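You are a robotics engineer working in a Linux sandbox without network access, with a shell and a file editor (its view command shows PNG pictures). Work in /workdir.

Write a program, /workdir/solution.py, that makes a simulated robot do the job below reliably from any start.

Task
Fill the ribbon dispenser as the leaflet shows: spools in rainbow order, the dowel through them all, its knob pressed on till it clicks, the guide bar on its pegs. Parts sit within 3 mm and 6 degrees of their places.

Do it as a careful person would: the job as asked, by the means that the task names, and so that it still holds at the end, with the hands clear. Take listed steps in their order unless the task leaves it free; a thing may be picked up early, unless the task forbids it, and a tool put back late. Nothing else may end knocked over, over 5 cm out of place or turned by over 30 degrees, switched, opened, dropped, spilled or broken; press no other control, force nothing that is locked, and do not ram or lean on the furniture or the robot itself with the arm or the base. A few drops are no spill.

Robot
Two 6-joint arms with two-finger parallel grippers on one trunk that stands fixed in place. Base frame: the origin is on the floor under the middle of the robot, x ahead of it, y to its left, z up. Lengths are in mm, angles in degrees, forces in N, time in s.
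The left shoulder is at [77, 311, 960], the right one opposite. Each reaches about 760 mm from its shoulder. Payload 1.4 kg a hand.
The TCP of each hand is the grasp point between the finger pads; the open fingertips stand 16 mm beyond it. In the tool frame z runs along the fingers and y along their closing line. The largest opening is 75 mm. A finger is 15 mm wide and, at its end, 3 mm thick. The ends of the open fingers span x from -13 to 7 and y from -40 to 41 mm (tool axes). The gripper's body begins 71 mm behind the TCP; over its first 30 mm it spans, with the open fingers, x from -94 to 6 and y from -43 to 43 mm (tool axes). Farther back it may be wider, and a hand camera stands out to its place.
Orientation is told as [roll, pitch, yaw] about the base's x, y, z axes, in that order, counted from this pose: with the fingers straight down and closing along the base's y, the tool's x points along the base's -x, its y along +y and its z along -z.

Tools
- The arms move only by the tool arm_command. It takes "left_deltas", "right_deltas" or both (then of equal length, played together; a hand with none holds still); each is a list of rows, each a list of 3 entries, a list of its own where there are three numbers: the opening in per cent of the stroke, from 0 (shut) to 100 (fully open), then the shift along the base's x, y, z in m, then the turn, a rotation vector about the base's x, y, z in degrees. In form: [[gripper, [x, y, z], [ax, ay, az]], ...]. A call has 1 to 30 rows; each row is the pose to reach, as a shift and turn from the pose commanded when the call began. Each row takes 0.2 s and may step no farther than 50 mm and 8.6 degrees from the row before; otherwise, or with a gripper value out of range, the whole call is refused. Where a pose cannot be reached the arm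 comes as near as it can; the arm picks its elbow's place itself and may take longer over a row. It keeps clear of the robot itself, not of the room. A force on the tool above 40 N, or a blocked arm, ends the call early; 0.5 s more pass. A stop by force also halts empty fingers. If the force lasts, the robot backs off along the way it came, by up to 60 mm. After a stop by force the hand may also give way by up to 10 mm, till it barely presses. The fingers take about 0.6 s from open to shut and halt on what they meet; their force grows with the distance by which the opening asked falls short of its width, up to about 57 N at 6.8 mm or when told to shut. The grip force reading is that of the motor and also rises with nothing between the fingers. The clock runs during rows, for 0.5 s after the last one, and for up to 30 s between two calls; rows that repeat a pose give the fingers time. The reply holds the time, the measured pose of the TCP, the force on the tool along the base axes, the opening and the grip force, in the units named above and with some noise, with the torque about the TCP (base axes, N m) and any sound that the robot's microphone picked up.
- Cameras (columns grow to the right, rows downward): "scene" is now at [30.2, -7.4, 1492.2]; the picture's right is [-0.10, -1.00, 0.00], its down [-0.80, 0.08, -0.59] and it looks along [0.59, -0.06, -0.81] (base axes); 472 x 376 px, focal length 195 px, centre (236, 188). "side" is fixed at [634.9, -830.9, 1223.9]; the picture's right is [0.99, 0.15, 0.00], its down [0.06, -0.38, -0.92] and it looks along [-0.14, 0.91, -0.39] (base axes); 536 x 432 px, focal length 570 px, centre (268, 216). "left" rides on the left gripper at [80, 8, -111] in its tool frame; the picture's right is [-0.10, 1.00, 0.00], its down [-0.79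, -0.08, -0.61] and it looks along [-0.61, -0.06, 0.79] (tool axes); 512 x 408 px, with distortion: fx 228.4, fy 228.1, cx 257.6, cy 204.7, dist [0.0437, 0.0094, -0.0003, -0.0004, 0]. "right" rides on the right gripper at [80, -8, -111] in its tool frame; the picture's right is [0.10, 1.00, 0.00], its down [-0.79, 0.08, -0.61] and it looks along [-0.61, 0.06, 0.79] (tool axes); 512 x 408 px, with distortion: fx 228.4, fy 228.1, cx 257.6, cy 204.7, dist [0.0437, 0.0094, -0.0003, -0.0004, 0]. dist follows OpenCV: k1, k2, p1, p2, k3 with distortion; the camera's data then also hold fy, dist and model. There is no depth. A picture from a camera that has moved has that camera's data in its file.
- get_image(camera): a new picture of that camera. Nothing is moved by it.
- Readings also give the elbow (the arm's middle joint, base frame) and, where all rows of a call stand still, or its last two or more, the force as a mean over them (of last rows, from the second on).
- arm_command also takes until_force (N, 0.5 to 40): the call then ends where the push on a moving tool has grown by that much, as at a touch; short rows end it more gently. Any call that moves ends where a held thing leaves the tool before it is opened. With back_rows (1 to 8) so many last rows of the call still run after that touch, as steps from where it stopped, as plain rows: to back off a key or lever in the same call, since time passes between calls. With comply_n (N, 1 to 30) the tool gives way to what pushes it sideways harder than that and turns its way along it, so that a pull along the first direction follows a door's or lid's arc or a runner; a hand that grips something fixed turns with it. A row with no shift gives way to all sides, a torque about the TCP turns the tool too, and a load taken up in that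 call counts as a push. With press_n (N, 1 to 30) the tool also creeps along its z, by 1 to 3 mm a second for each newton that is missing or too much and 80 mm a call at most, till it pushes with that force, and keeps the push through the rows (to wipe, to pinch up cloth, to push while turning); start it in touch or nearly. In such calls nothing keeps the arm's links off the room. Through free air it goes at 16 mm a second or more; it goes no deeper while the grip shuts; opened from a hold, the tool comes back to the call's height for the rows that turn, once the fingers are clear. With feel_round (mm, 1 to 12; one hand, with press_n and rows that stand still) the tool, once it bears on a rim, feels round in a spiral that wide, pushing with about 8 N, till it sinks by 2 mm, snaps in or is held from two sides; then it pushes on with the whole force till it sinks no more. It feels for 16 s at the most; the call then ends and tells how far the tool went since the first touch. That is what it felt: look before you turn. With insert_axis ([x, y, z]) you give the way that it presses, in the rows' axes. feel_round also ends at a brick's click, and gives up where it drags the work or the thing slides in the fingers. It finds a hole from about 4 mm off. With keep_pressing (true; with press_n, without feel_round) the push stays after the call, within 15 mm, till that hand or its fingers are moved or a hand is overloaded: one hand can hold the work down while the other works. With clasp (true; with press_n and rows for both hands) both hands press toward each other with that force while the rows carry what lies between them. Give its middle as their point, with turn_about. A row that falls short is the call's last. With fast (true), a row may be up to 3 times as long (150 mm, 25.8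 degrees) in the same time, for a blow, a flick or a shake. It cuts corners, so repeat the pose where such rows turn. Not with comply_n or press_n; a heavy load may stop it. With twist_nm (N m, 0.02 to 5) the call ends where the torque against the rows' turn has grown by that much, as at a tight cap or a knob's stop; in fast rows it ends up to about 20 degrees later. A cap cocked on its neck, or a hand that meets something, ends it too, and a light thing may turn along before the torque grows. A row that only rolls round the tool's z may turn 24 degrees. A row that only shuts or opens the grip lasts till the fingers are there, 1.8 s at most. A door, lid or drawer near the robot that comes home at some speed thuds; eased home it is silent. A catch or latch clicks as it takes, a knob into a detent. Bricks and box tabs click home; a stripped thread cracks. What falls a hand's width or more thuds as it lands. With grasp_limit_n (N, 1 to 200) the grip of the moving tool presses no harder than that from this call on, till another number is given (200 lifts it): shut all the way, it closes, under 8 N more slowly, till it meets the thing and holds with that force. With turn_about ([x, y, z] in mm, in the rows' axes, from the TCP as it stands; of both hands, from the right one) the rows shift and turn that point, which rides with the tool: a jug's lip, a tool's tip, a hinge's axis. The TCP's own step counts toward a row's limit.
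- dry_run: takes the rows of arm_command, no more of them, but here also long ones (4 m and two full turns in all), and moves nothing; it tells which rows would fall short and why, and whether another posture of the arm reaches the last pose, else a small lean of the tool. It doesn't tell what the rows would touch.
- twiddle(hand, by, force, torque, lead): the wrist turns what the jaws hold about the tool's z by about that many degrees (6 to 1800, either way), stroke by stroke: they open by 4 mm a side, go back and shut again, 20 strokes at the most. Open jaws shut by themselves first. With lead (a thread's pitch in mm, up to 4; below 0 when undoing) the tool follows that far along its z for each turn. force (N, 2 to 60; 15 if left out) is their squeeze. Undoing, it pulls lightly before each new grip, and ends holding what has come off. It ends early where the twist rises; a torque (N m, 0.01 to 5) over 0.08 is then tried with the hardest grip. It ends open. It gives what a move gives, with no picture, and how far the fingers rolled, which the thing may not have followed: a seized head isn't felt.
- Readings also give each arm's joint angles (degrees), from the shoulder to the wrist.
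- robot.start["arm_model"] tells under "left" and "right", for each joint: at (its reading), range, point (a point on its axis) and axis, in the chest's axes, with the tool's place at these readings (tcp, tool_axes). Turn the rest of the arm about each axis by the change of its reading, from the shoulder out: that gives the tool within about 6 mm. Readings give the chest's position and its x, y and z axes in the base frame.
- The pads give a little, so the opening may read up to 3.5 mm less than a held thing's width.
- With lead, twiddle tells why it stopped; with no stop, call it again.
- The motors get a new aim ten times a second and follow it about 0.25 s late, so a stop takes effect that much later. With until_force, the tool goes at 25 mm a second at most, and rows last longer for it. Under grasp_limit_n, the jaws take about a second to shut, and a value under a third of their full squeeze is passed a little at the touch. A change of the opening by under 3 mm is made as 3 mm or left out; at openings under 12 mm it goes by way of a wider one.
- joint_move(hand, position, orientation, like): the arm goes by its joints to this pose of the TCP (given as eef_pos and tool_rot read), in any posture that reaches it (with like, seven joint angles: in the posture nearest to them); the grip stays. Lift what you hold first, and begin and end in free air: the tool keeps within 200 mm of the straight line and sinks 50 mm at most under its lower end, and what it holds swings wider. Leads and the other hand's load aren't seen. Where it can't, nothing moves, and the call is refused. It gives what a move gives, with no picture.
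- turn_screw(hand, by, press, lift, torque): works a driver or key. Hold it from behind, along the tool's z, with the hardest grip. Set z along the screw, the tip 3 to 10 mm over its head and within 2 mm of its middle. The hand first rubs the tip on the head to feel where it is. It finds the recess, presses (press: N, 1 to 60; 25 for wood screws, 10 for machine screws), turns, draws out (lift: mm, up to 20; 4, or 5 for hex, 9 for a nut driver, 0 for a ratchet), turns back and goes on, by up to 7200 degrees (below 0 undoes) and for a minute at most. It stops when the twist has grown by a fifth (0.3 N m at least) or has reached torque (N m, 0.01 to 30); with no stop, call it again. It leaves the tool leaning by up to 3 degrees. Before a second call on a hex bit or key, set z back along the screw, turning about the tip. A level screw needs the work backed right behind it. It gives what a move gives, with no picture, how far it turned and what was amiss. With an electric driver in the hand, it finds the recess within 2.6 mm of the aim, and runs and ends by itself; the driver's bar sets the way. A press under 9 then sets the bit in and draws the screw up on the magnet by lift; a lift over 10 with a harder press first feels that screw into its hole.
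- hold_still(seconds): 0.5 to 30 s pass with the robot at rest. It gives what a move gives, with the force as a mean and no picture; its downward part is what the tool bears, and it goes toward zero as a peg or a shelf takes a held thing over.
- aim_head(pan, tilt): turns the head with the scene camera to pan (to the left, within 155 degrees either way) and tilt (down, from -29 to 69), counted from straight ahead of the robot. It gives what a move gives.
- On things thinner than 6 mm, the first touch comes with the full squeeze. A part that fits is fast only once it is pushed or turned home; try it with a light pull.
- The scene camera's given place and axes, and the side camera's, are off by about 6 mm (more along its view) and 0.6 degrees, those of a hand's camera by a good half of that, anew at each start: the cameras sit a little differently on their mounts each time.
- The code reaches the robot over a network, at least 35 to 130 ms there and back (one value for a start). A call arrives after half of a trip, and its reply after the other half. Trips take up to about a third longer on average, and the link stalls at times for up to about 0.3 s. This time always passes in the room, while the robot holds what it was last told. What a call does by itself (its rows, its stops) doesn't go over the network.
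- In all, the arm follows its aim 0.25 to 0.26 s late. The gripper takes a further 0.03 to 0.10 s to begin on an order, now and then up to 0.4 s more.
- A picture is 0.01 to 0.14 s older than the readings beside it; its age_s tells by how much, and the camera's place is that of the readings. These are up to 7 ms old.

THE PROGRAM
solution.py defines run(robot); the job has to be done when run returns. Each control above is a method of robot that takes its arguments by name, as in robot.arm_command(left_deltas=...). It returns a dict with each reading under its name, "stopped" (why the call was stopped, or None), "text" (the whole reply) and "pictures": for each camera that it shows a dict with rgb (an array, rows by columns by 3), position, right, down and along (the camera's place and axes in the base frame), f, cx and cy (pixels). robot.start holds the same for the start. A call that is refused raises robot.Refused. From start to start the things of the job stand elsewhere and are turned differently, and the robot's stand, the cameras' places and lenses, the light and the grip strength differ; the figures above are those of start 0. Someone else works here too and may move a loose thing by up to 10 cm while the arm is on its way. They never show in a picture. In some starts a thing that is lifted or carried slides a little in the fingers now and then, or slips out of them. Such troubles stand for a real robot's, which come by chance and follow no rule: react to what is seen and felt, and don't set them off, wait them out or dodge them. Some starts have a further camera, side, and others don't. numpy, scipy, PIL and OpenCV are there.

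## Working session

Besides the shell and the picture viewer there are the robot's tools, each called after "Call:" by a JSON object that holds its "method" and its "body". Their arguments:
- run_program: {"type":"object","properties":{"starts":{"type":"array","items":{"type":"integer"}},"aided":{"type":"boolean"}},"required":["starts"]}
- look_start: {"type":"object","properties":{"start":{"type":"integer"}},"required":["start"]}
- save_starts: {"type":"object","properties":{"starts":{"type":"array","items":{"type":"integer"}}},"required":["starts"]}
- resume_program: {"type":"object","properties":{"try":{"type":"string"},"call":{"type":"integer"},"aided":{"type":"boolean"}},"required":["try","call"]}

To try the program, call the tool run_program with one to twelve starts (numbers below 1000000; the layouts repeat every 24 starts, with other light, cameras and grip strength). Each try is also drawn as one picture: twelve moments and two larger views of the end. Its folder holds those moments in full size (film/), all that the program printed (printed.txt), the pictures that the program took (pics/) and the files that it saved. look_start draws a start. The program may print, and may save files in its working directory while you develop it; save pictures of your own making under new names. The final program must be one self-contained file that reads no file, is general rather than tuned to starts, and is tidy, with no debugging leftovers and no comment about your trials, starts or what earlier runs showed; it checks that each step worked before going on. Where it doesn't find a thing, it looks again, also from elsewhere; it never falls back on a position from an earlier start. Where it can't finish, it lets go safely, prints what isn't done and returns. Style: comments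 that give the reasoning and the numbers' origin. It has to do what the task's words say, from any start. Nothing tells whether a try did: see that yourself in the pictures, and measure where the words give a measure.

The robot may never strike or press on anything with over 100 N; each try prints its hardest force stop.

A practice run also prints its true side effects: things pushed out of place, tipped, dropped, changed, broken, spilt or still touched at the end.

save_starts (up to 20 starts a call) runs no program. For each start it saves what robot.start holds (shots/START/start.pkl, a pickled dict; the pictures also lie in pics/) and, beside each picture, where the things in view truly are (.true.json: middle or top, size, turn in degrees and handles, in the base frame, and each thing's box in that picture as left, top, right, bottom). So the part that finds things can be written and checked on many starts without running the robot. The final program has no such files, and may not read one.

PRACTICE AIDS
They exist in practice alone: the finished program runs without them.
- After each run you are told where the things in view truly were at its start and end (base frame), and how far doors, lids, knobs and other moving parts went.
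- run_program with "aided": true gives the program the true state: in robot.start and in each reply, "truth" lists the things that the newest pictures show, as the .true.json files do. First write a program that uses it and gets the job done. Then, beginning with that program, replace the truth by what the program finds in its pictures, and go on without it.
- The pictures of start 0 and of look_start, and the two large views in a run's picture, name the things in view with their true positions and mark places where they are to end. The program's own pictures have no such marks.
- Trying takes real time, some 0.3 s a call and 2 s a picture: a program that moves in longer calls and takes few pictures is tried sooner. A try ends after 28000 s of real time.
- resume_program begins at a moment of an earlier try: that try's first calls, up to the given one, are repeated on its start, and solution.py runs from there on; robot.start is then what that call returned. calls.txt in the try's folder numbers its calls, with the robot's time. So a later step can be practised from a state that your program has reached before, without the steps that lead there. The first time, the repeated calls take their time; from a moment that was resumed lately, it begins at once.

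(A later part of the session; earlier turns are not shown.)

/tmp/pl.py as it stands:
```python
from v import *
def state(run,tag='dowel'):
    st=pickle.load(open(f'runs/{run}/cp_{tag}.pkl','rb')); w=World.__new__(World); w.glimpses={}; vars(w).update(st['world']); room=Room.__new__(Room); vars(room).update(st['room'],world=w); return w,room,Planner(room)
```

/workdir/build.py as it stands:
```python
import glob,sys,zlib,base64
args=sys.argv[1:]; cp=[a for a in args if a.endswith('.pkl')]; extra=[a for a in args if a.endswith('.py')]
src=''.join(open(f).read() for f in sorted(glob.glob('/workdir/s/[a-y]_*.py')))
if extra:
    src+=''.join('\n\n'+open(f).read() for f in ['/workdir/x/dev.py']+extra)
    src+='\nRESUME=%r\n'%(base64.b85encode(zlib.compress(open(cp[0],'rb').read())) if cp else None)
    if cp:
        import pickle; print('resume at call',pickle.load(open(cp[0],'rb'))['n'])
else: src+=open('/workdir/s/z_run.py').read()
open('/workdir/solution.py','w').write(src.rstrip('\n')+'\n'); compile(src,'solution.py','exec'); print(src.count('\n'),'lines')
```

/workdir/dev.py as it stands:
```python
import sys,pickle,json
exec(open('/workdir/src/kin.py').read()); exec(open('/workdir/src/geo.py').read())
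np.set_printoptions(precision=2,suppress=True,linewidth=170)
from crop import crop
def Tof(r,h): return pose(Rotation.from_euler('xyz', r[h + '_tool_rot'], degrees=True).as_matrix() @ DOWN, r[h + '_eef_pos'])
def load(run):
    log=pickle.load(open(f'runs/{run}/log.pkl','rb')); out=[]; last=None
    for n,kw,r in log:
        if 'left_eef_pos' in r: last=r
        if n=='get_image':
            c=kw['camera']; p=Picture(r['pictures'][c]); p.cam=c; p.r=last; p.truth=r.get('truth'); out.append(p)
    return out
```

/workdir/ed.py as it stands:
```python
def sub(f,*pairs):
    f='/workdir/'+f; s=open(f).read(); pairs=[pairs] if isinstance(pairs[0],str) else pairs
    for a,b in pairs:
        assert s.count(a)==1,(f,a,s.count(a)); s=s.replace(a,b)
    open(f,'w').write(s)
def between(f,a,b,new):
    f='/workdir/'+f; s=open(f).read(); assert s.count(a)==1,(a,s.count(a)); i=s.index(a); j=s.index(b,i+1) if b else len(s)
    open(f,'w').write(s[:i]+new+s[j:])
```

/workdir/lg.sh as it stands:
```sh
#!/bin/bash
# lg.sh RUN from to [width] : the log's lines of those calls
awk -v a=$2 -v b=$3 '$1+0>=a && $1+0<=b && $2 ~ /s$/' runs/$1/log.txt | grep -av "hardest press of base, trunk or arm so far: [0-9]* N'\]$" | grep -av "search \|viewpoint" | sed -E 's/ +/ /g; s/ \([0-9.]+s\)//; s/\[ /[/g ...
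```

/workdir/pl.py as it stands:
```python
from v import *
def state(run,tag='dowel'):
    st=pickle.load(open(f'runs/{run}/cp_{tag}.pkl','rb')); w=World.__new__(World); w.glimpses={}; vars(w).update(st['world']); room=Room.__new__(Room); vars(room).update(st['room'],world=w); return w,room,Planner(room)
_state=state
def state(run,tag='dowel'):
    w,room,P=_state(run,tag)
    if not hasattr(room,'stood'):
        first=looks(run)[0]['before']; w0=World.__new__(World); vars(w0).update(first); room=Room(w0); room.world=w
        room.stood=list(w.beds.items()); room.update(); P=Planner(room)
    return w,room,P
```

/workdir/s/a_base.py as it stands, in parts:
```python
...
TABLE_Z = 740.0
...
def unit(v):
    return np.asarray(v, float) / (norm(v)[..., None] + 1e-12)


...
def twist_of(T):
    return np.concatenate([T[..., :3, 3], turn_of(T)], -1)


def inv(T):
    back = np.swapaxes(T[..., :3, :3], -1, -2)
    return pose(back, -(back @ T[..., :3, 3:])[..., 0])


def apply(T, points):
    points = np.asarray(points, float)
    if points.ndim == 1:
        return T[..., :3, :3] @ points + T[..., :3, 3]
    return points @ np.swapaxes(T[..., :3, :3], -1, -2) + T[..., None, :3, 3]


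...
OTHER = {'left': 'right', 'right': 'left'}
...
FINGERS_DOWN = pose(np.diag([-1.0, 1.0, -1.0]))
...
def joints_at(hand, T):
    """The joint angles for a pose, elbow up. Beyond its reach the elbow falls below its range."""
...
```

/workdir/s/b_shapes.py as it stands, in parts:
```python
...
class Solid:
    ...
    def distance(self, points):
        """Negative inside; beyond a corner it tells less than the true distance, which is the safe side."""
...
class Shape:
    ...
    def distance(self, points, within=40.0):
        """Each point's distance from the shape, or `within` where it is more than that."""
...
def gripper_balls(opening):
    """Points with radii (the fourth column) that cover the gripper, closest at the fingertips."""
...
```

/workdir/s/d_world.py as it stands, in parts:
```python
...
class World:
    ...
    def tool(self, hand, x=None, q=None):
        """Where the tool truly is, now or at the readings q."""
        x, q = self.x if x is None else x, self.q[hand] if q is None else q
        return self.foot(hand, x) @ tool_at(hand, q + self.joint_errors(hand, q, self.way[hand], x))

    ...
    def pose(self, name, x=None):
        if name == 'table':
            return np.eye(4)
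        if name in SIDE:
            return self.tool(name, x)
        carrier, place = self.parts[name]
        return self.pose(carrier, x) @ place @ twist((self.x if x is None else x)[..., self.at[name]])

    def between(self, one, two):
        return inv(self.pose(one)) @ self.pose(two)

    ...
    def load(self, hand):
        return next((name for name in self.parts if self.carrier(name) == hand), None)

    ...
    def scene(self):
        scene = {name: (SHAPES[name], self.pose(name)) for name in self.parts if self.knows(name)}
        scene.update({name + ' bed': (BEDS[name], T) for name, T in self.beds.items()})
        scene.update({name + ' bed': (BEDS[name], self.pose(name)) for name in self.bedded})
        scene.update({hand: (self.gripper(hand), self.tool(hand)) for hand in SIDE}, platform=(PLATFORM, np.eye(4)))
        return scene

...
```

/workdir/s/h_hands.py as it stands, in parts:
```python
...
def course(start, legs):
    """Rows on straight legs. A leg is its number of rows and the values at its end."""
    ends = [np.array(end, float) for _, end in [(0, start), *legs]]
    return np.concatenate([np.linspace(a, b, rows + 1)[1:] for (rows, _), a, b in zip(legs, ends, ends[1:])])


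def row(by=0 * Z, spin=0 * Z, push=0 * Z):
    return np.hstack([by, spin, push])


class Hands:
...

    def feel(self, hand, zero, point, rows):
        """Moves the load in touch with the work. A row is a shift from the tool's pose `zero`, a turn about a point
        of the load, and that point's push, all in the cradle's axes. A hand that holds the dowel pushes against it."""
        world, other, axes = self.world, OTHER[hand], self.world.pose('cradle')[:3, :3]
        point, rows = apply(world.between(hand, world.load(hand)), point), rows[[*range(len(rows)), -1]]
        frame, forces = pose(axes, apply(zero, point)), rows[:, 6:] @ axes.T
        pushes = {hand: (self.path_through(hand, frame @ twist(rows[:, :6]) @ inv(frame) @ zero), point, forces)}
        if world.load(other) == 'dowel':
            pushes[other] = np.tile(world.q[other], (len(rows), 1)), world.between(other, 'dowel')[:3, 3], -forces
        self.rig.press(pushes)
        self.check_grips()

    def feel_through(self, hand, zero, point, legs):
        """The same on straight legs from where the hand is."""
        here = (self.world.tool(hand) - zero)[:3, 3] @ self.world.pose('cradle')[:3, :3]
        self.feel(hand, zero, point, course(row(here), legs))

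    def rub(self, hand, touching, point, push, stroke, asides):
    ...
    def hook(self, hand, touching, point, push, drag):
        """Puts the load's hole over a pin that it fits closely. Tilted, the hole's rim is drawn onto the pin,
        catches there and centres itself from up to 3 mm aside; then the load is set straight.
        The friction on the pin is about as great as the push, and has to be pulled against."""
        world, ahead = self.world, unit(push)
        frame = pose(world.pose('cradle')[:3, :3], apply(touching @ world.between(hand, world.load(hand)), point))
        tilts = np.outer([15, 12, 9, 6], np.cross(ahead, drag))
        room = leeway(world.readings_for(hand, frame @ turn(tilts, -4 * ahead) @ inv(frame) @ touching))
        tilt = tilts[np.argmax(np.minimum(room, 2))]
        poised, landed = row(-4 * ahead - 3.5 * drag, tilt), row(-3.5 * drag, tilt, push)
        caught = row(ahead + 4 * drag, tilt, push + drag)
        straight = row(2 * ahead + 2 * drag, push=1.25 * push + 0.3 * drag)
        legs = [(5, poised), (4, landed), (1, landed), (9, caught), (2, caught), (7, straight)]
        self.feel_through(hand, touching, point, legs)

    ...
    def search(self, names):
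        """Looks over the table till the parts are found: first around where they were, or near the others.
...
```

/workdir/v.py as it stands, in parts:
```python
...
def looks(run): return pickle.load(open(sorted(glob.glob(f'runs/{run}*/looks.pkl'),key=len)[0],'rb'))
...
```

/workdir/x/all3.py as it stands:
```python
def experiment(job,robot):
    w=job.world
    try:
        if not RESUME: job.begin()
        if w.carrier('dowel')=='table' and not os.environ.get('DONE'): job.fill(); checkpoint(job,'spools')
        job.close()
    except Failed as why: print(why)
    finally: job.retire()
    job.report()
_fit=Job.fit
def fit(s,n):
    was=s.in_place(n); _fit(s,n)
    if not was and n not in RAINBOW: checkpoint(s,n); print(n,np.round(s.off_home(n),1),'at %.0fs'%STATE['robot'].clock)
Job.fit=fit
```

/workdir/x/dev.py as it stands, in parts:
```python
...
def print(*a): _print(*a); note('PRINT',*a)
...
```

```bash
cd /workdir; cat s/f_room.py | sed -n 1,130p
```

```text
# ----------------------------------------------------------------------------------------- room

ARM_RADIUS = 45.0
# The robot keeps clear of itself by a coarser model. It refuses rows that bring the arms' middle lines within
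# 130 mm, such a line within some 75 of a finger and 114 of a camera, or the grippers within some 35.
ARM_BERTH = 65.0
ELBOW = np.array([0, 0, 0, 10, 30, 0, 0, 0, 0])  # at the elbow's housing it wants so much more
MARGINS = {'platform': 5, 'left': 35, 'right': 35}
# An idle hand waits in front of its own shoulder, well above the table.
PARKED = {hand: joints_at(hand, moved(FINGERS_DOWN, [230, 335 * side, 1020])) for hand, side in SIDE.items()}


def arm_balls(hand, q):
    """Balls along the upper arm and along the forearm, which starts 60 mm beside the elbow."""
    moves, levels = links(hand, q), [(1, 20, (80, 145, 210, 264)), (2, -40, (285, 360, 435, 509)), (3, -40, [583])]
    return np.stack([apply(moves[..., link, :, :], FOOT[hand] + [x, 0, z])
                     for link, x, heights in levels for z in heights], -2)


def platform_gap(hand, q, opening):
    """The robot refuses rows that bring a gripper within some 6 mm of the platform, going by the readings."""
    balls = gripper_balls(opening)
    return (PLATFORM.distance(apply(tool_at(hand, q), balls[:, :3]), 90) - balls[:, 3]).min(-1) - 6


def paced(hand, path, mm=38.0, degrees=7.0):
    """Rows along a finely sampled path, evenly fast but for a soft start and end. Near the stretch the shoulder and
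    elbow turn far for a short way, and from 4 degrees a row they set the arm swinging by a centimetre and more."""
    poses = tool_at(hand, path)
    steps = np.max([norm(np.diff(poses[:, :3, 3], axis=0)) / mm, norm(turn_of(inv(poses[:-1]) @ poses[1:])) / degrees,
                    np.abs(np.diff(path[:, 1:3], axis=0)).max(1) / max(mm / 6, 2.4)], 0)
    along = np.r_[0, np.cumsum(steps + 1e-9)]
    count = int(np.ceil(along[-1] + 2)) if along[-1] > 1 else 1
    pace = np.minimum(np.minimum(np.arange(count) + 1, count - np.arange(count)), 3)
    return np.transpose([np.interp(along[-1] * np.cumsum(pace) / pace.sum(), along, joint) for joint in path.T])


class Room:
    """What the hands may not touch, and ways around it."""

    def __init__(self, world):
        self.world = world
        # The room's walls, the leaflet and other people's things have no model. The arms keep to the convex
        # space around what is surely free: where the hands began, the robot's platform, the space in front
        # of it well above the table, and the space around the parts.
        began = [apply(world.tool(hand), gripper_balls(STROKE)[:, :3]) for hand in SIDE]
        front = [(x, y, z) for x, z in ((-90, TABLE_Z), (480, TABLE_Z + 190)) for y in (-380, 380)]
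        self.free = np.vstack([*began, front, PLATFORM.corners - 20 * Z])
        self.stood = []  # the parts' names and poses where a hand has taken them, which proves that they were there
        self.ground, self.walls = self.bounds()

    def bounds(self):
        """Points between which the table is known to be, and the planes around the free space. There is room
        around each part, and for the dowel and the knob to come at the cradle's ends. It widens upward,
        as the leaflet leans back; but a wall may stand 90 mm from a part."""
        world, ring = self.world, turns(Z, range(0, 360, 45))[:, :3, 0]
        standing = [(name, world.pose(name)) for name in SHAPES if world.knows(name) and world.carrier(name) == 'table']
        ground, free = np.zeros((0, 2)), self.free
        for name, T in self.stood + standing:
            box = list(itertools.product(*zip(SHAPES[name].corners.min(0), SHAPES[name].corners.max(0))))
            points = apply(T, box + [(340, 11, 37), (200, 50, 37), (-230, 50, 37)] * (name == 'cradle'))
            ground = np.vstack([ground, points[:8, :2]])
            free = np.vstack([free, *(points[:, None] + np.vstack([50 * ring - 20 * Z, 80 * ring + 70 * Z]))])
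        hull = ConvexHull(np.vstack([free, free * [1, 1, 0] + 2000 * Z]))
        return ground, np.unique(hull.equations.round(4), axis=0)

    def update(self):
        self.ground, self.walls = self.bounds()

    def admit(self, name):
        """A part is taken from the table; the space that it stood in stays free."""
        if self.world.carrier(name) == 'table':
            self.stood = [*self.stood, (name, self.world.pose(name))]

    def supposing(self, name, state):
        """This room with an arm at other readings, or with a part taken to another pose on the table."""
        room = copy.copy(self)
        room.world = self.world.fork()
        if name in SIDE:
            room.world.q[name] = state
        else:
            room.admit(name)
            room.world.put(name, 'table', state, spread(1, 1))
            room.update()
        return room

    def inland(self, points):
        """How far points lie within the known part of the table."""
        borders = ConvexHull(self.ground).equations
        return -(points[..., :2] @ borders[:, :2].T + borders[:, 2]).max(-1)

    def spacing(self, name, T, ignore=()):
        """How far a part would be from the other things on the table, at each of a stack of poses."""
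        points, own = apply(T, SHAPES[name].skin[::2]), (name, *SIDE, *ignore)
        return np.min([shape.distance(apply(inv(place), points), 80).min(-1)
                       for key, (shape, place) in self.world.scene().items()
                       if key not in own and self.world.carrier(key) not in own], 0)

    def balls(self, T, opening, load):
        """Centres and radii that cover a gripper and its load, given as (name, pose in the tool's frame)."""
        balls = gripper_balls(opening)
        if load:
            corners = apply(load[1], SHAPES[load[0]].skin)
            balls = np.vstack([balls, np.c_[corners, np.zeros(len(corners))]])
        return apply(T, balls[:, :3]), balls[:, 3]

    def held(self, hand):
        name = self.world.load(hand)
        return name and (name, self.world.between(hand, name))

    def clearance(self, hand, T, opening, load=None, ignore=(), enough=30.0):
        """The least distance from anything, for each of a stack of tool poses; told up to `enough`."""
        world, other = self.world, OTHER[hand]
        centres, radii = self.balls(T, opening, load)
        outer = np.flatnonzero(radii + (np.arange(len(radii)) % 11 == 0))  # the big balls and a sample of the points
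        arm = arm_balls(hand, joints_at(hand, T))
        gaps = [centres[..., 2] - radii - TABLE_Z]
        for middles, radius in ((centres[:, outer], radii[outer]), (arm[:, 3::2], ARM_RADIUS)):
            gaps.append(20 - radius - (middles @ self.walls[:, :3].T + self.walls[:, 3]).max(-1))
        low, high = (centres - radii[:, None]).min(1) - enough, (centres + radii[:, None]).max(1) + enough
        for name, (shape, place) in world.scene().items():
            corners = apply(place, shape.corners)
            margin = MARGINS.get(name, 0)
            near = ((low < corners.max(0) + margin) & (high > corners.min(0) - margin)).all(1)
            if near.any() and name not in (hand, *ignore) and world.carrier(name) not in (hand, *ignore):
                gaps.append(np.full((len(T), 1), enough))
                gap = shape.distance(apply(inv(place), centres[near]), enough + radii + margin) - radii
                gaps[-1][near, 0] = gap.min(1) - margin
        near = (PLATFORM.distance(centres[:, outer], 90) - radii[outer]).min(1) < 45
        if near.any():
```

```bash
cd /workdir; export OMP_NUM_THREADS=1; cat > /tmp/q.py <<'E'
from pl import *
def Tof(r,h): return pose(Rotation.from_euler('xyz', r[h + '_tool_rot'], degrees=True).as_matrix(), r[h + '_eef_pos'])@FINGERS_DOWN
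for run,n,hand in (('028_start139',266,'right'),('028_start139',238,'right'),('028_start150',269,'right'),('027_start140',192,'left')):
    LL=looks(run); L=[l for l in LL if l['n']<=n][-1]; w,p=load(L)
    log={k:r for k,_,_,r in pickle.load(open(f'runs/{run}/log.pkl','rb'))}; r=log[n]
    w.q[hand]=joints_at(hand,Tof(r,hand)); w.opening[hand]=r[hand+'_opening']
    g=gripper_balls(round(w.opening[hand])); c=apply(w.tool(hand),g[:,:3]); out=[('table',round((c[:,2]-g[:,3]).min()-TABLE_Z,1),np.round(g[(c[:,2]-g[:,3]).argmin()]))]
    for nm,(s,T) in w.scene().items():
        if nm!=hand:
            d=s.distance(apply(inv(T),c),200)-g[:,3]
            if d.min()<25: out.append((nm,round(d.min(),1),np.round(g[d.argmin()])))
    print(run,n,hand,'open',w.opening[hand],'F',r[hand+'_wrist_force'],'tq',r[hand+'_torque'],'q',w.q[hand].round(),'\n   ',out)
    T=w.tool(hand); F=np.array(r[hand+'_wrist_force']); M=np.array(r[hand+'_torque']); print('    in tool: F',(F@T[:3,:3]).round(1),'M',(M@T[:3,:3]).round(2),'lever',(np.cross(F,M)/(F@F)*1000@T[:3,:3]).round(), 'tool in cradle',w.between('cradle',hand)[:3].round(2).tolist())
E
python3 - < /tmp/q.py; ./lg.sh 028_start150 258 275 150; sed -n 185,206p s/b_shapes.py
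```

```text
028_start139 266 right open 44.5 F [-1.3, -1.1, 3.1] tq [-0.4, 0.09, -0.06] q [ 22.  63.  73.  10.  56. 107.] 
    [('table', np.float64(17.2), array([-92., -42., -58.,   5.])), ('cradle', np.float64(2.9), array([  2., -24.,  16.,   0.])), ('purple', np.float64(14.2), array([  2., -24.,  16.,   0.])), ('dowel', np.float64(4.0), array([ -2., -22.,  16.,   0.])), ('red bed', np.float64(-0.1), array([-80., -30., -80.,  16.])), ('green bed', np.float64(-1.1), array([-80., -30., -80.,  16.])), ('purple bed', np.float64(9.7), array([ -44.,    0., -115.,   40.]))]
    in tool: F [ 1.5 -0.1 -3.2] M [ 0.18 -0.37  0.02] lever [-95. -48. -45.] tool in cradle [[-0.76, 0.0, -0.65, 106.87], [-0.26, 0.92, 0.31, 11.35], [0.59, 0.4, -0.7, 53.07]]
028_start139 238 right open 27.6 F [-0.9, 0.4, 0.4] tq [0.0, 0.03, -0.03] q [ 23.  64.  72.  11.  57. 107.] 
    [('table', np.float64(7.9), array([-92., -42., -58.,   5.])), ('cradle', np.float64(2.1), array([ 2., 16., 16.,  0.])), ('purple', np.float64(13.2), array([ 2., 16., 16.,  0.])), ('dowel', np.float64(2.9), array([ 5., 14., 12.,  0.])), ('red bed', np.float64(-5.9), array([-80., -30., -80.,  16.])), ('green bed', np.float64(-2.4), array([-80., -30., -80.,  16.])), ('purple bed', np.float64(8.2), array([ -44.,    0., -115.,   40.]))]
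    in tool: F [ 0.9 -0.6 -0.2] M [ 0.   -0.01  0.04] lever [-24. -32.  -3.] tool in cradle [[-0.77, -0.01, -0.64, 105.99], [-0.25, 0.92, 0.29, 8.86], [0.59, 0.38, -0.71, 42.36]]
028_start150 269 right open 44.0 F [-0.3, -1.4, 0.4] tq [-0.05, 0.01, 0.04] q [ 48.  80.  63. -44.  48. -80.] 
    [('table', np.float64(10.4), array([  86.,    0., -122.,   28.])), ('cradle', np.float64(4.2), array([-7., 24., 16.,  0.])), ('bar', np.float64(13.0), array([-56.,  30., -80.,  16.])), ('purple', np.float64(14.7), array([-7., 24., 16.,  0.])), ('dowel', np.float64(2.2), array([-7., 22., 16.,  0.])), ('green bed', np.float64(22.6), array([  86.,    0., -122.,   28.]))]
    in tool: F [-0.3 -0.1 -1.5] M [-0.06 -0.02  0.  ] lever [-15.  40.   1.] tool in cradle [[0.5, -0.01, -0.87, 113.8], [0.81, -0.36, 0.47, 13.48], [-0.32, -0.93, -0.17, 44.87]]
027_start140 192 left open 44.0 F [-1.7, -0.2, 7.5] tq [-0.73, -0.08, -0.21] q [   1.   34.  143.  -14.  131. -112.] 
    [('table', np.float64(4.7), array([-92., -42., -58.,   5.])), ('knob', np.float64(4.8), array([-10., -22.,  12.,   0.])), ('orange bed', np.float64(-8.2), array([ -44.,    0., -115.,   40.])), ('blue bed', np.float64(21.0), array([ -44.,    0., -166.,   40.]))]
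    in tool: F [ 4.4 -1.4 -6.1] M [-0.32 -0.69 -0.03] lever [-71.  36. -59.] tool in cradle [[-0.73, 0.31, -0.61, -366.0], [0.21, 0.95, 0.22, -98.03], [0.65, 0.03, -0.76, 26.96]]
259 667s look#92 r ('cradle', 'knob') cra 0.84/105, kno 1.00/11, bar 0.93/56
259 667s watch knob out -26.6 org [-0.8 -2.9] tip [-0.8 -3. ] sd [0.51 0.48 0.69] cradle [426.4 353.5] TRUE [-25.7 0.3 -3.2]
260 667s look#93 r ('cradle', 'knob') cra 0.83/115, bar 0.93/56, kno 1.00/12
260 667s watch knob out -26.5 org [-0.7 -3. ] tip [-0.7 -3.2] sd [0.42 0.48 0.58] cradle [426.3 353.5] TRUE [-25.7 0.3 -3.2]
261 667s look#94 r ('cradle', 'knob') cra 0.82/110, bar 0.93/56, kno 1.00/14
261 667s watch knob out -26.7 org [-0.7 -3. ] tip [-0.7 -3.1] sd [0.38 0.48 0.53] cradle [426.3 353.5] TRUE [-25.7 0.3 -3.2]
261 667s grip_dowel ['right'] [(<<run_path>.Grasps object at 0x7f1a470e0910>, [])] 20.0
261 667s close_on right dowel 22 0
261 667s approach right dowel
265 686s look#95 r ('dowel',) cra 0.67/45, dow 0.89/18
266 689s slide r err [1.7 -0.3 1.7] 0.5° F [-0.5 -0.4 0.3]
267 689s look#96 r ('dowel',) cra 0.64/42, dow 1.00/22
270 694s let_go right 44
271 695s set_grip r 44 -> 44.0
272 698s PRINT knob: the right hand was held up 9 mm short
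272 698s seat_for knob held [-3.4 0.1 10. ] axis [0.7 0. 0.71] seat [-102. 11. 37.]
272 698s approach left cradle
274 710s look#97 l ('cradle',) cra 0.80/99, 
275 713s slide l err [-0.7 1. -0.7] 0.2° F [-0.1 0.5 -0.3]
def bar_shape():
    shape = Shape().box('pink', (-92, 92), (-8, 8), (-10, 10))
    for x in range(-70, 71, 28):
        shape.box('paper', (x - 9.1, x + 9.1), (-5.1, 5.1), (9.98, 10.05))
    return shape


def rest_shape():
    """The dowel's rest, in the frame of the dowel that lies on it."""
    shape = Shape().box('teak', (-166, -36), (-16, 16), (-19, -14))
    for x, side in itertools.product((-161, -41), (-1, 1)):
        profile = [(0, -14), (16, -14), (16, 2.6), (8, 2.6), (0, -5.4)]
        shape.hull('teak', [(x + dx, side * y, z) for dx in (-5, 5) for y, z in profile])
    return shape


SHAPES = {'cradle': cradle_shape(), **{colour: spool_shape(colour) for colour in RAINBOW}, 'bar': bar_shape(),
          'dowel': head_shape().cylinder('beech', 5, (-194, -9.9)).cylinder('beech', 4, (DOWEL_TIP, -194)),
          'knob': head_shape()}
# What a part first lies in, in that part's frame: a spool's share of its holder, the dowel's rest.
HOLDER = Shape().box('wood', (-26, 26), (-26, 26), (-34, -31)).trough('wood', 26, (6.8, -31), (22.4, -16), 0, -32)
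BEDS = {**{colour: HOLDER for colour in RAINBOW}, 'dowel': rest_shape()}
```

```bash
cd /workdir; cat > /tmp/q.py <<'E'
from ed import *
sub('s/h_hands.py','''        here = (self.world.tool(hand) - zero)[:3, 3] @ self.world.pose('cradle')[:3, :3]
        self.feel(hand, zero, point, course(row(here), legs))
''','''        frame = self.frame_at(hand, zero, point)
        here = twist_of(inv(frame) @ self.world.tool(hand) @ inv(zero) @ frame)
        self.feel(hand, zero, point, course(row(here[:3], here[3:]), legs))
''')
sub('s/h_hands.py','''    def feel(self, hand, zero, point, rows):
        """Moves the load in touch with the work. A row is a shift from the tool's pose `zero`, a turn about a point
        of the load, and that point's push, all in the cradle's axes. A hand that holds the dowel pushes against it."""
        world, other, axes = self.world, OTHER[hand], self.world.pose('cradle')[:3, :3]
        point, rows = apply(world.between(hand, world.load(hand)), point), rows[[*range(len(rows)), -1]]
        frame, forces = pose(axes, apply(zero, point)), rows[:, 6:] @ axes.T
''','''    def frame_at(self, hand, T, point):
        """The cradle's axes, set where the tool's pose T puts a point of the load."""
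        world = self.world
        return pose(world.pose('cradle')[:3, :3], apply(T @ world.between(hand, world.load(hand)), point))

    def feel(self, hand, zero, point, rows):
        """Moves the load in touch with the work. A row is a shift from the tool's pose `zero`, a turn about a point
        of the load, and that point's push, all in the cradle's axes. A hand that holds the dowel pushes against it."""
        world, other, frame = self.world, OTHER[hand], self.frame_at(hand, zero, point)
        rows = rows[[*range(len(rows)), -1]]
        point, forces = apply(inv(zero), frame[:3, 3]), rows[:, 6:] @ frame[:3, :3].T
''')
sub('s/h_hands.py','''        world, ahead = self.world, unit(push)
        frame = pose(world.pose('cradle')[:3, :3], apply(touching @ world.between(hand, world.load(hand)), point))
''','''        world, ahead, frame = self.world, unit(push), self.frame_at(hand, touching, point)
''')
E
python3 - < /tmp/q.py; grep -n -A8 "^def twist(\|^def twist_of" s/a_base.py; for r in 148 151 152 153; do R=028_start$r; n=$(grep -a "PRINT knob: \|PRINT red" runs/$R/log.txt | head -1 | awk '{print $1}'); echo == $R; ./lg.sh $R $((n-9)) $((n+12)) 150; done
```

```text
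69:def twist(six):
70-    """The pose of six numbers: a shift and a rotation vector."""
71-    return turn(six[..., 3:], six[..., :3])
72-
73-
74:def twist_of(T):
75-    return np.concatenate([T[..., :3, 3], turn_of(T)], -1)
76-
77-
78-def inv(T):
79-    back = np.swapaxes(T[..., :3, :3], -1, -2)
80-    return pose(back, -(back @ T[..., :3, 3:])[..., 0])
81-
82-
== 028_start148
235 576s look#77 l ('cradle',) cra 0.99/70, bar 0.94/115
235 576s let_go left 75.0
236 578s set_grip l 75.0 -> 75.0
237 580s inspect cradle
239 582s look#78 l ('cradle',) cra 0.96/136, bar 0.82/170, kno 1.00/12
239 582s fetch knob ['left']
239 582s inspect knob
241 588s look#79 l ('knob',) cra 0.89/18, kno 1.00/16
241 588s park right
241 588s close_on left knob 22 0
241 588s approach left knob
243 598s look#80 l ('knob',) bar 0.88/65 MISS knob
243 598s PRINT knob: the knob was not seen where it was expected
243 598s inspect knob
245 602s look#81 l ('knob',) kno 0.91/22
245 602s fetch knob ['left']
245 602s inspect knob
247 610s look#82 l ('knob',) kno 1.00/16
247 610s park right
247 610s close_on left knob 22 0
247 610s approach left knob
250 621s look#83 l ('knob',) bar 0.53/139, kno 1.00/25
251 624s slide l err [-0.2 -0.1 -1.3] 0.3° F [0. 0.1 0.1]
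252 624s look#84 l ('knob',) kno 1.00/26
253 627s slide l err [0.3 -0.1 -0.6] 0.2° F [-0.6 -0.3 0. ]
254 628s set_grip l 0 -> 20.9
255 630s seat_for knob held [-0.2 0. 9.7] axis [0.68 0. 0.74] seat [-102. 11. 37.]
255 630s approach left cradle
== 028_start151
183 450s slide l err [0.5 -1.5 -0.8] 0.2° F [1.5 -0.5 -0.5]
184 450s look#60 r ('cradle', 'dowel') cra 0.78/138, bar 0.74/175 MISS dowel
184 450s watch dowel out 0.7 org [-0.7 -0.8] tip [-0.7 -0.8] sd [0.79 0.7 0.6 ] cradle [429.6 346.3] TRUE [0.3 0.4 -0.2]
184 450s let_go left 30.7
185 453s set_grip l 30.7 -> 30.4
187 456s look#61 l ('dowel',) cra 0.85/121, bar 0.88/96, dow 0.83/24
187 456s CHECKPOINT dowel
187 456s PRINT dowel [0.7 0. ] at 456s
187 456s fetch knob ['left']
187 456s inspect knob
189 466s look#62 l ('knob',) bar 0.53/169, kno 0.96/24
189 466s park right
190 474s close_on left knob 22 0
190 474s approach left knob
192 477s look#63 l ('knob',) cra 0.57/171, dow 0.93/15 MISS knob
192 477s PRINT knob: the knob was not seen where it was expected
192 477s inspect knob
194 486s look#64 l ('knob',) dow 0.85/20, kno 1.00/27
194 486s fetch knob ['left']
194 486s inspect knob
196 505s look#65 l ('knob',) cra 0.65/40, dow 0.94/16, kno 1.00/18
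196 505s park right
196 505s close_on left knob 22 0
196 505s approach left knob
199 516s look#66 l ('knob',) cra 0.56/91, kno 1.00/16
200 518s slide l err [-1.9 0.1 -1.1] 0.1° F [0.2 -0.9 0.6]
201 518s look#67 l ('knob',) cra 0.57/61 !47, kno 0.89/19
202 521s slide l err [0.1 0.5 -0.2] 0.3° F [-0.6 0.2 0.1]
203 522s set_grip l 0 -> 20.3
204 524s seat_for knob held [-0.2 0. 9.4] axis [0.74 0. 0.68] seat [-102. 11. 37.]
204 524s approach left cradle
== 028_start152
203 494s look#61 l ('cradle',) cra 0.70/69 !18, dow 0.60/15
204 497s slide l err [-1.1 1.8 -0. ] 0.2° F [-0.3 0.2 -0.4]
205 497s look#62 l ('knob',) cra 0.73/74, dow 0.64/22 MISS knob
209 507s look#63 r ('cradle', 'knob') cra 0.95/128, bar 0.97/134 MISS knob
209 507s watch knob out -26.9 org [-1.7 -0.3] tip [-1.7 -0.3] sd [1.52 0.72 1.5 ] cradle [560. 50.5] TRUE [-27.8 -0.7 -1.2]
210 507s look#64 r ('cradle', 'knob') cra 0.95/128, bar 0.98/133 MISS knob
210 507s watch knob out -26.9 org [-1.7 -0.3] tip [-1.8 -0.4] sd [1.52 0.72 1.5 ] cradle [560. 50.4] TRUE [-27.9 -1.7 -2.2]
211 507s look#65 r ('cradle', 'knob') cra 0.95/129, bar 0.96/134 MISS knob
211 507s watch knob out -27.0 org [-1.7 -0.4] tip [-1.8 -0.4] sd [1.53 0.72 1.5 ] cradle [560. 50.4] TRUE [-27.9 -1.7 -2.2]
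211 507s PRINT knob: it can not be seen how the knob is held
211 507s seat_for knob held [-1.4 0. 8.7] axis [0.74 0. 0.68] seat [-102. 11. 37.]
211 507s approach left cradle
213 518s look#66 l ('cradle',) cra 0.81/75, kno 1.00/14
214 521s slide l err [-1.5 0.1 -0.3] 0.4° F [-0.2 -0.6 0.3]
215 521s look#67 l ('knob',) cra 0.76/75, dow 0.62/21 MISS knob
216 521s look#68 r ('cradle', 'knob') cra 0.98/127, bar 0.98/135 MISS knob
216 521s watch knob out -25.5 org [-1.8 -0.4] tip [-1.8 -0.4] sd [0.35 0.63 1.28] cradle [560. 50.4] TRUE [-25.9 -1.8 -0.2]
217 521s look#69 r ('cradle', 'knob') cra 0.97/128, bar 0.99/134 MISS knob
217 521s watch knob out -25.5 org [-1.8 -0.4] tip [-1.8 -0.4] sd [0.36 0.64 1.28] cradle [560. 50.4] TRUE [-25.9 -1.8 -0.2]
218 521s look#70 r ('cradle', 'knob') cra 0.96/128, bar 0.96/134 MISS knob
218 521s watch knob out -25.5 org [-1.8 -0.4] tip [-1.8 -0.4] sd [0.36 0.64 1.28] cradle [560.1 50.4] TRUE [-25.9 -1.8 -0.2]
218 521s grip_dowel ['right'] [(<<run_path>.Grasps object at 0x7fb2b0610910>, [])] 20.0
218 521s close_on right dowel 22 0
218 521s approach right dowel
222 539s look#71 r ('dowel',) cra 0.97/74, bar 0.97/39, dow 0.88/26
223 542s slide r err [-0.3 0. -0.5] 0.1° F [-0.4 0.3 0.3]
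== 028_start153
 9 43s look#4 r ('red',) dow 0.86/57
 10 46s slide r err [-1.4 -0.4 -2.2] 0.5° F [-1.3 0.8 0.5]
 11 46s look#5 r ('red',) 
 12 48s slide r err [-0.4 -1.7 -2. ] 0.3° F [0.2 -0.3 0.5]
 13 50s set_grip r 0 -> 53.0
 14 52s seat_for red held [-0.7 0. 3.2] axis [1. -0. -0.01] seat [-70. 11. 45.]
 14 52s approach right cradle
 17 58s look#6 r ('cradle',) cra 0.72/173, bar 0.91/130
 17 58s PRINT red: the red can not be put in as it is held
 17 58s set_down right
 18 58s look#7 r ('red',) cra 0.73/173, bar 0.93/130
 18 58s park left
 22 85s look#8 r ('red',) dow 0.89/66
 23 87s slide r err [-0.5 -0. 0.7] 0.2° F [0.6 -0.2 0. ]
 24 89s slide r err [0.5 -0.1 0.5] 0.3° F [0.8 0.5 1.7]
 24 89s let_go right 61.0
 25 91s set_grip r 61.0 -> 60.8
 27 93s look#9 r ('red',) bar 0.85/27, dow 0.91/65
 27 93s fetch red
 27 93s park left
 27 93s close_on right red 54 0
 27 93s approach right red
 29 98s look#10 r ('red',) bar 0.86/49, dow 0.89/71
```

```bash
cd /workdir; export OMP_NUM_THREADS=1; awk 'length>120 {print FILENAME": "FNR}' s/*.py; (T=400 timeout 560 python3 fake.py 12 x/all3.py > /tmp/f1.txt 2>&1 & T=400 timeout 560 python3 fake.py 16 x/all3.py > /tmp/f2.txt 2>&1; wait); tail -n 8 /tmp/f1.txt /tmp/f2.txt; python3 build.py; sed -n 1,45p solution.py; tail -n 14 solution.py
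```

```text
==> /tmp/f1.txt <==
--- layout 12
dowel [0.5 0. ] at 352s
knob [0. 0.] at 477s
bar [2. 0.] at 542s
The dispenser is filled.
sim 551s real 79s calls 248 wall 83

==> /tmp/f2.txt <==
--- layout 16
dowel [0.5 0. ] at 360s
knob [0. 0.] at 507s
bar [2. 0.] at 597s
The dispenser is filled.
sim 609s real 124s calls 279 wall 103
2698 lines
"""Fill the ribbon dispenser: six spools, the dowel, its knob and the guide bar.

The arms' readings are off by millimetres and degrees, while the fits are about a millimetre wide.
So the program matches solid models of the parts to the hand cameras' pictures, and one Kalman
filter holds the places of the parts together with the errors of both arms. Every move is planned
in that filter's frame, and every step is looked at before the next begins.

Lengths are in mm and angles in degrees; a pose is a 4 x 4 matrix, and most functions take stacks.
"""
import contextlib
import copy
import functools
import itertools

import cv2
import numpy as np
from scipy.spatial import ConvexHull
from scipy.spatial.transform import Rotation

X, Y, Z = np.eye(3)
TABLE_Z = 740.0


class Failed(Exception):
    """A step did not work; the message says what was seen or felt."""


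# What a step may end in. A picture that shows too little of a part can leave its fit without a solution.
SETBACKS = (Failed, ValueError, ArithmeticError, LookupError, cv2.error)


# ---------------------------------------------------------------------------------------- poses

def norm(v):
    return np.linalg.norm(v, axis=-1)


def unit(v):
    return np.asarray(v, float) / (norm(v)[..., None] + 1e-12)


def pose(rotation=np.eye(3), place=(0, 0, 0)):
    place = np.asarray(place, float)
    T = np.zeros(np.broadcast_shapes(rotation.shape[:-2], place.shape[:-1]) + (4, 4))
    T[..., :3, :3], T[..., :3, 3], T[..., 3, 3] = rotation, place, 1
        print('Not done: ' + ', '.join(undone) if undone else 'The dispenser is filled.')


def run(robot):
    job = Job(robot)
    try:
        job.begin()
        job.fill()
        job.close()
    except SETBACKS as why:
        print(why)
    finally:
        job.retire()
    job.report()
```

```bash
cd /workdir; cat > /tmp/q.py <<'E'
import re
for f in 'a_base b_shapes c_picture g_grasps'.split():
    src=open(f'/workdir/s/{f}.py').read()
    for m in re.finditer(r'"""[\s\S]*?"""|#.*',src):
        t=re.sub(r'\s+',' ',m.group(0))
        if '-----' not in t and re.search(r'\d|measur|found|seen|show|tried|was |were ',t): print(f[0],t)
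E
python3 - < /tmp/q.py; sed -n 131,200p s/f_room.py | grep -n '#\|"""'
```

```text
a """Fill the ribbon dispenser: six spools, the dowel, its knob and the guide bar. The arms' readings are off by millimetres and degrees, while the fits are about a millimetre wide. So the program matches solid models of the parts to the hand cameras' pictures, and one Kalman filter holds the places of the parts together with the errors of both arms. Every move is planned in that filter's frame, and every step is looked at before the next begins. Lengths are in mm and angles in degrees; a pose is a 4 x 4 matrix, and most functions take stacks. """
a """A step did not work; the message says what was seen or felt."""
a # What a step may end in. A picture that shows too little of a part can leave its fit without a solution.
a # at 14 degrees the elbow is straight, and the arm lashes about
a # Friction holds each joint so many degrees behind its command (measured by moving to and fro).
b """Solids, and points every 3 mm on the edges that a picture may show."""
b """Points on the surface, one in each cube of 7 mm."""
b # The kit's sizes were measured in close pictures from many sides. The cradle's frame lies on the
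b """The knob and the dowel's head: 22 across, 20 long, with broken edges."""
b # Where the leaflet puts each part, in the cradle's frame. A spool lies 0.8 mm below the plates' holes.
c """Below 1 where a chroma may be the expected one. Shade and gloss pale a colour, but hardly turn its hue."""
c """0 where a pixel has the expected chroma, up to 1 where it has not, and a half where it can't tell."""
g # N; the knob clicks at 15 to 17
g # The cradle is taken across an end plate, which is 3 mm wider on either side than the spool next to it.
g """Rates ways to take and to set down a part. A rating of 1 is at ease, and 0 only just possible."""
g """T holds the candidates. A stage is a motion in the base frame, a way back along the fingers, the opening, and what may be touched. At T the hand may have to push with some force. `ease` gives up so many mm of room, and as many of the 2 degrees that the joints keep in hand."""
g """How far from home the dowel is when the fingers that hold it come within 4 mm of the end plate."""
g """The pads give, so the opening reads 1.2 mm less than the width of what they hold."""
g """The tool's poses for putting its load down at these places. Where a finger would be under the bar, it is let go on its edge, tilted by 24 degrees; from up to 38 it falls the right way. Where a fingertip would touch the table first, the part is let go up to 7 mm early."""
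g # Only such grasps count as keep 2 mm off the table while the knob stands on its hole.
g # a rating of 0.23 is ample: the joints then give by 130 mm at most
g """Whether the cradle would draw nearer to the loose bar on a way, and leave no 10 mm for a finger."""
3:        # An arm that reaches across brings its elbow down to the platform, and one that folds its hand to its foot.
19:        """A path to the readings `goal`: straight in the joints, or by way of higher places, or of such that
20:        a random search finds."""
32:            # A path needs 20 mm of room, but near its ends no more than they have.
55:        """Postures in which the target stands in the part of the picture that the fingers leave clear."""
```

```bash
cd /workdir; rm -rf old/s_029; cp -r s old/s_029; python3 build.py; cp solution.py old/solution_029.py; python3 -c "import ast;ast.parse(open('solution.py').read())"; md5sum solution.py
```

```text
2698 lines
1043060145b9841a5dd0f7bc3110a5e5  solution.py
```

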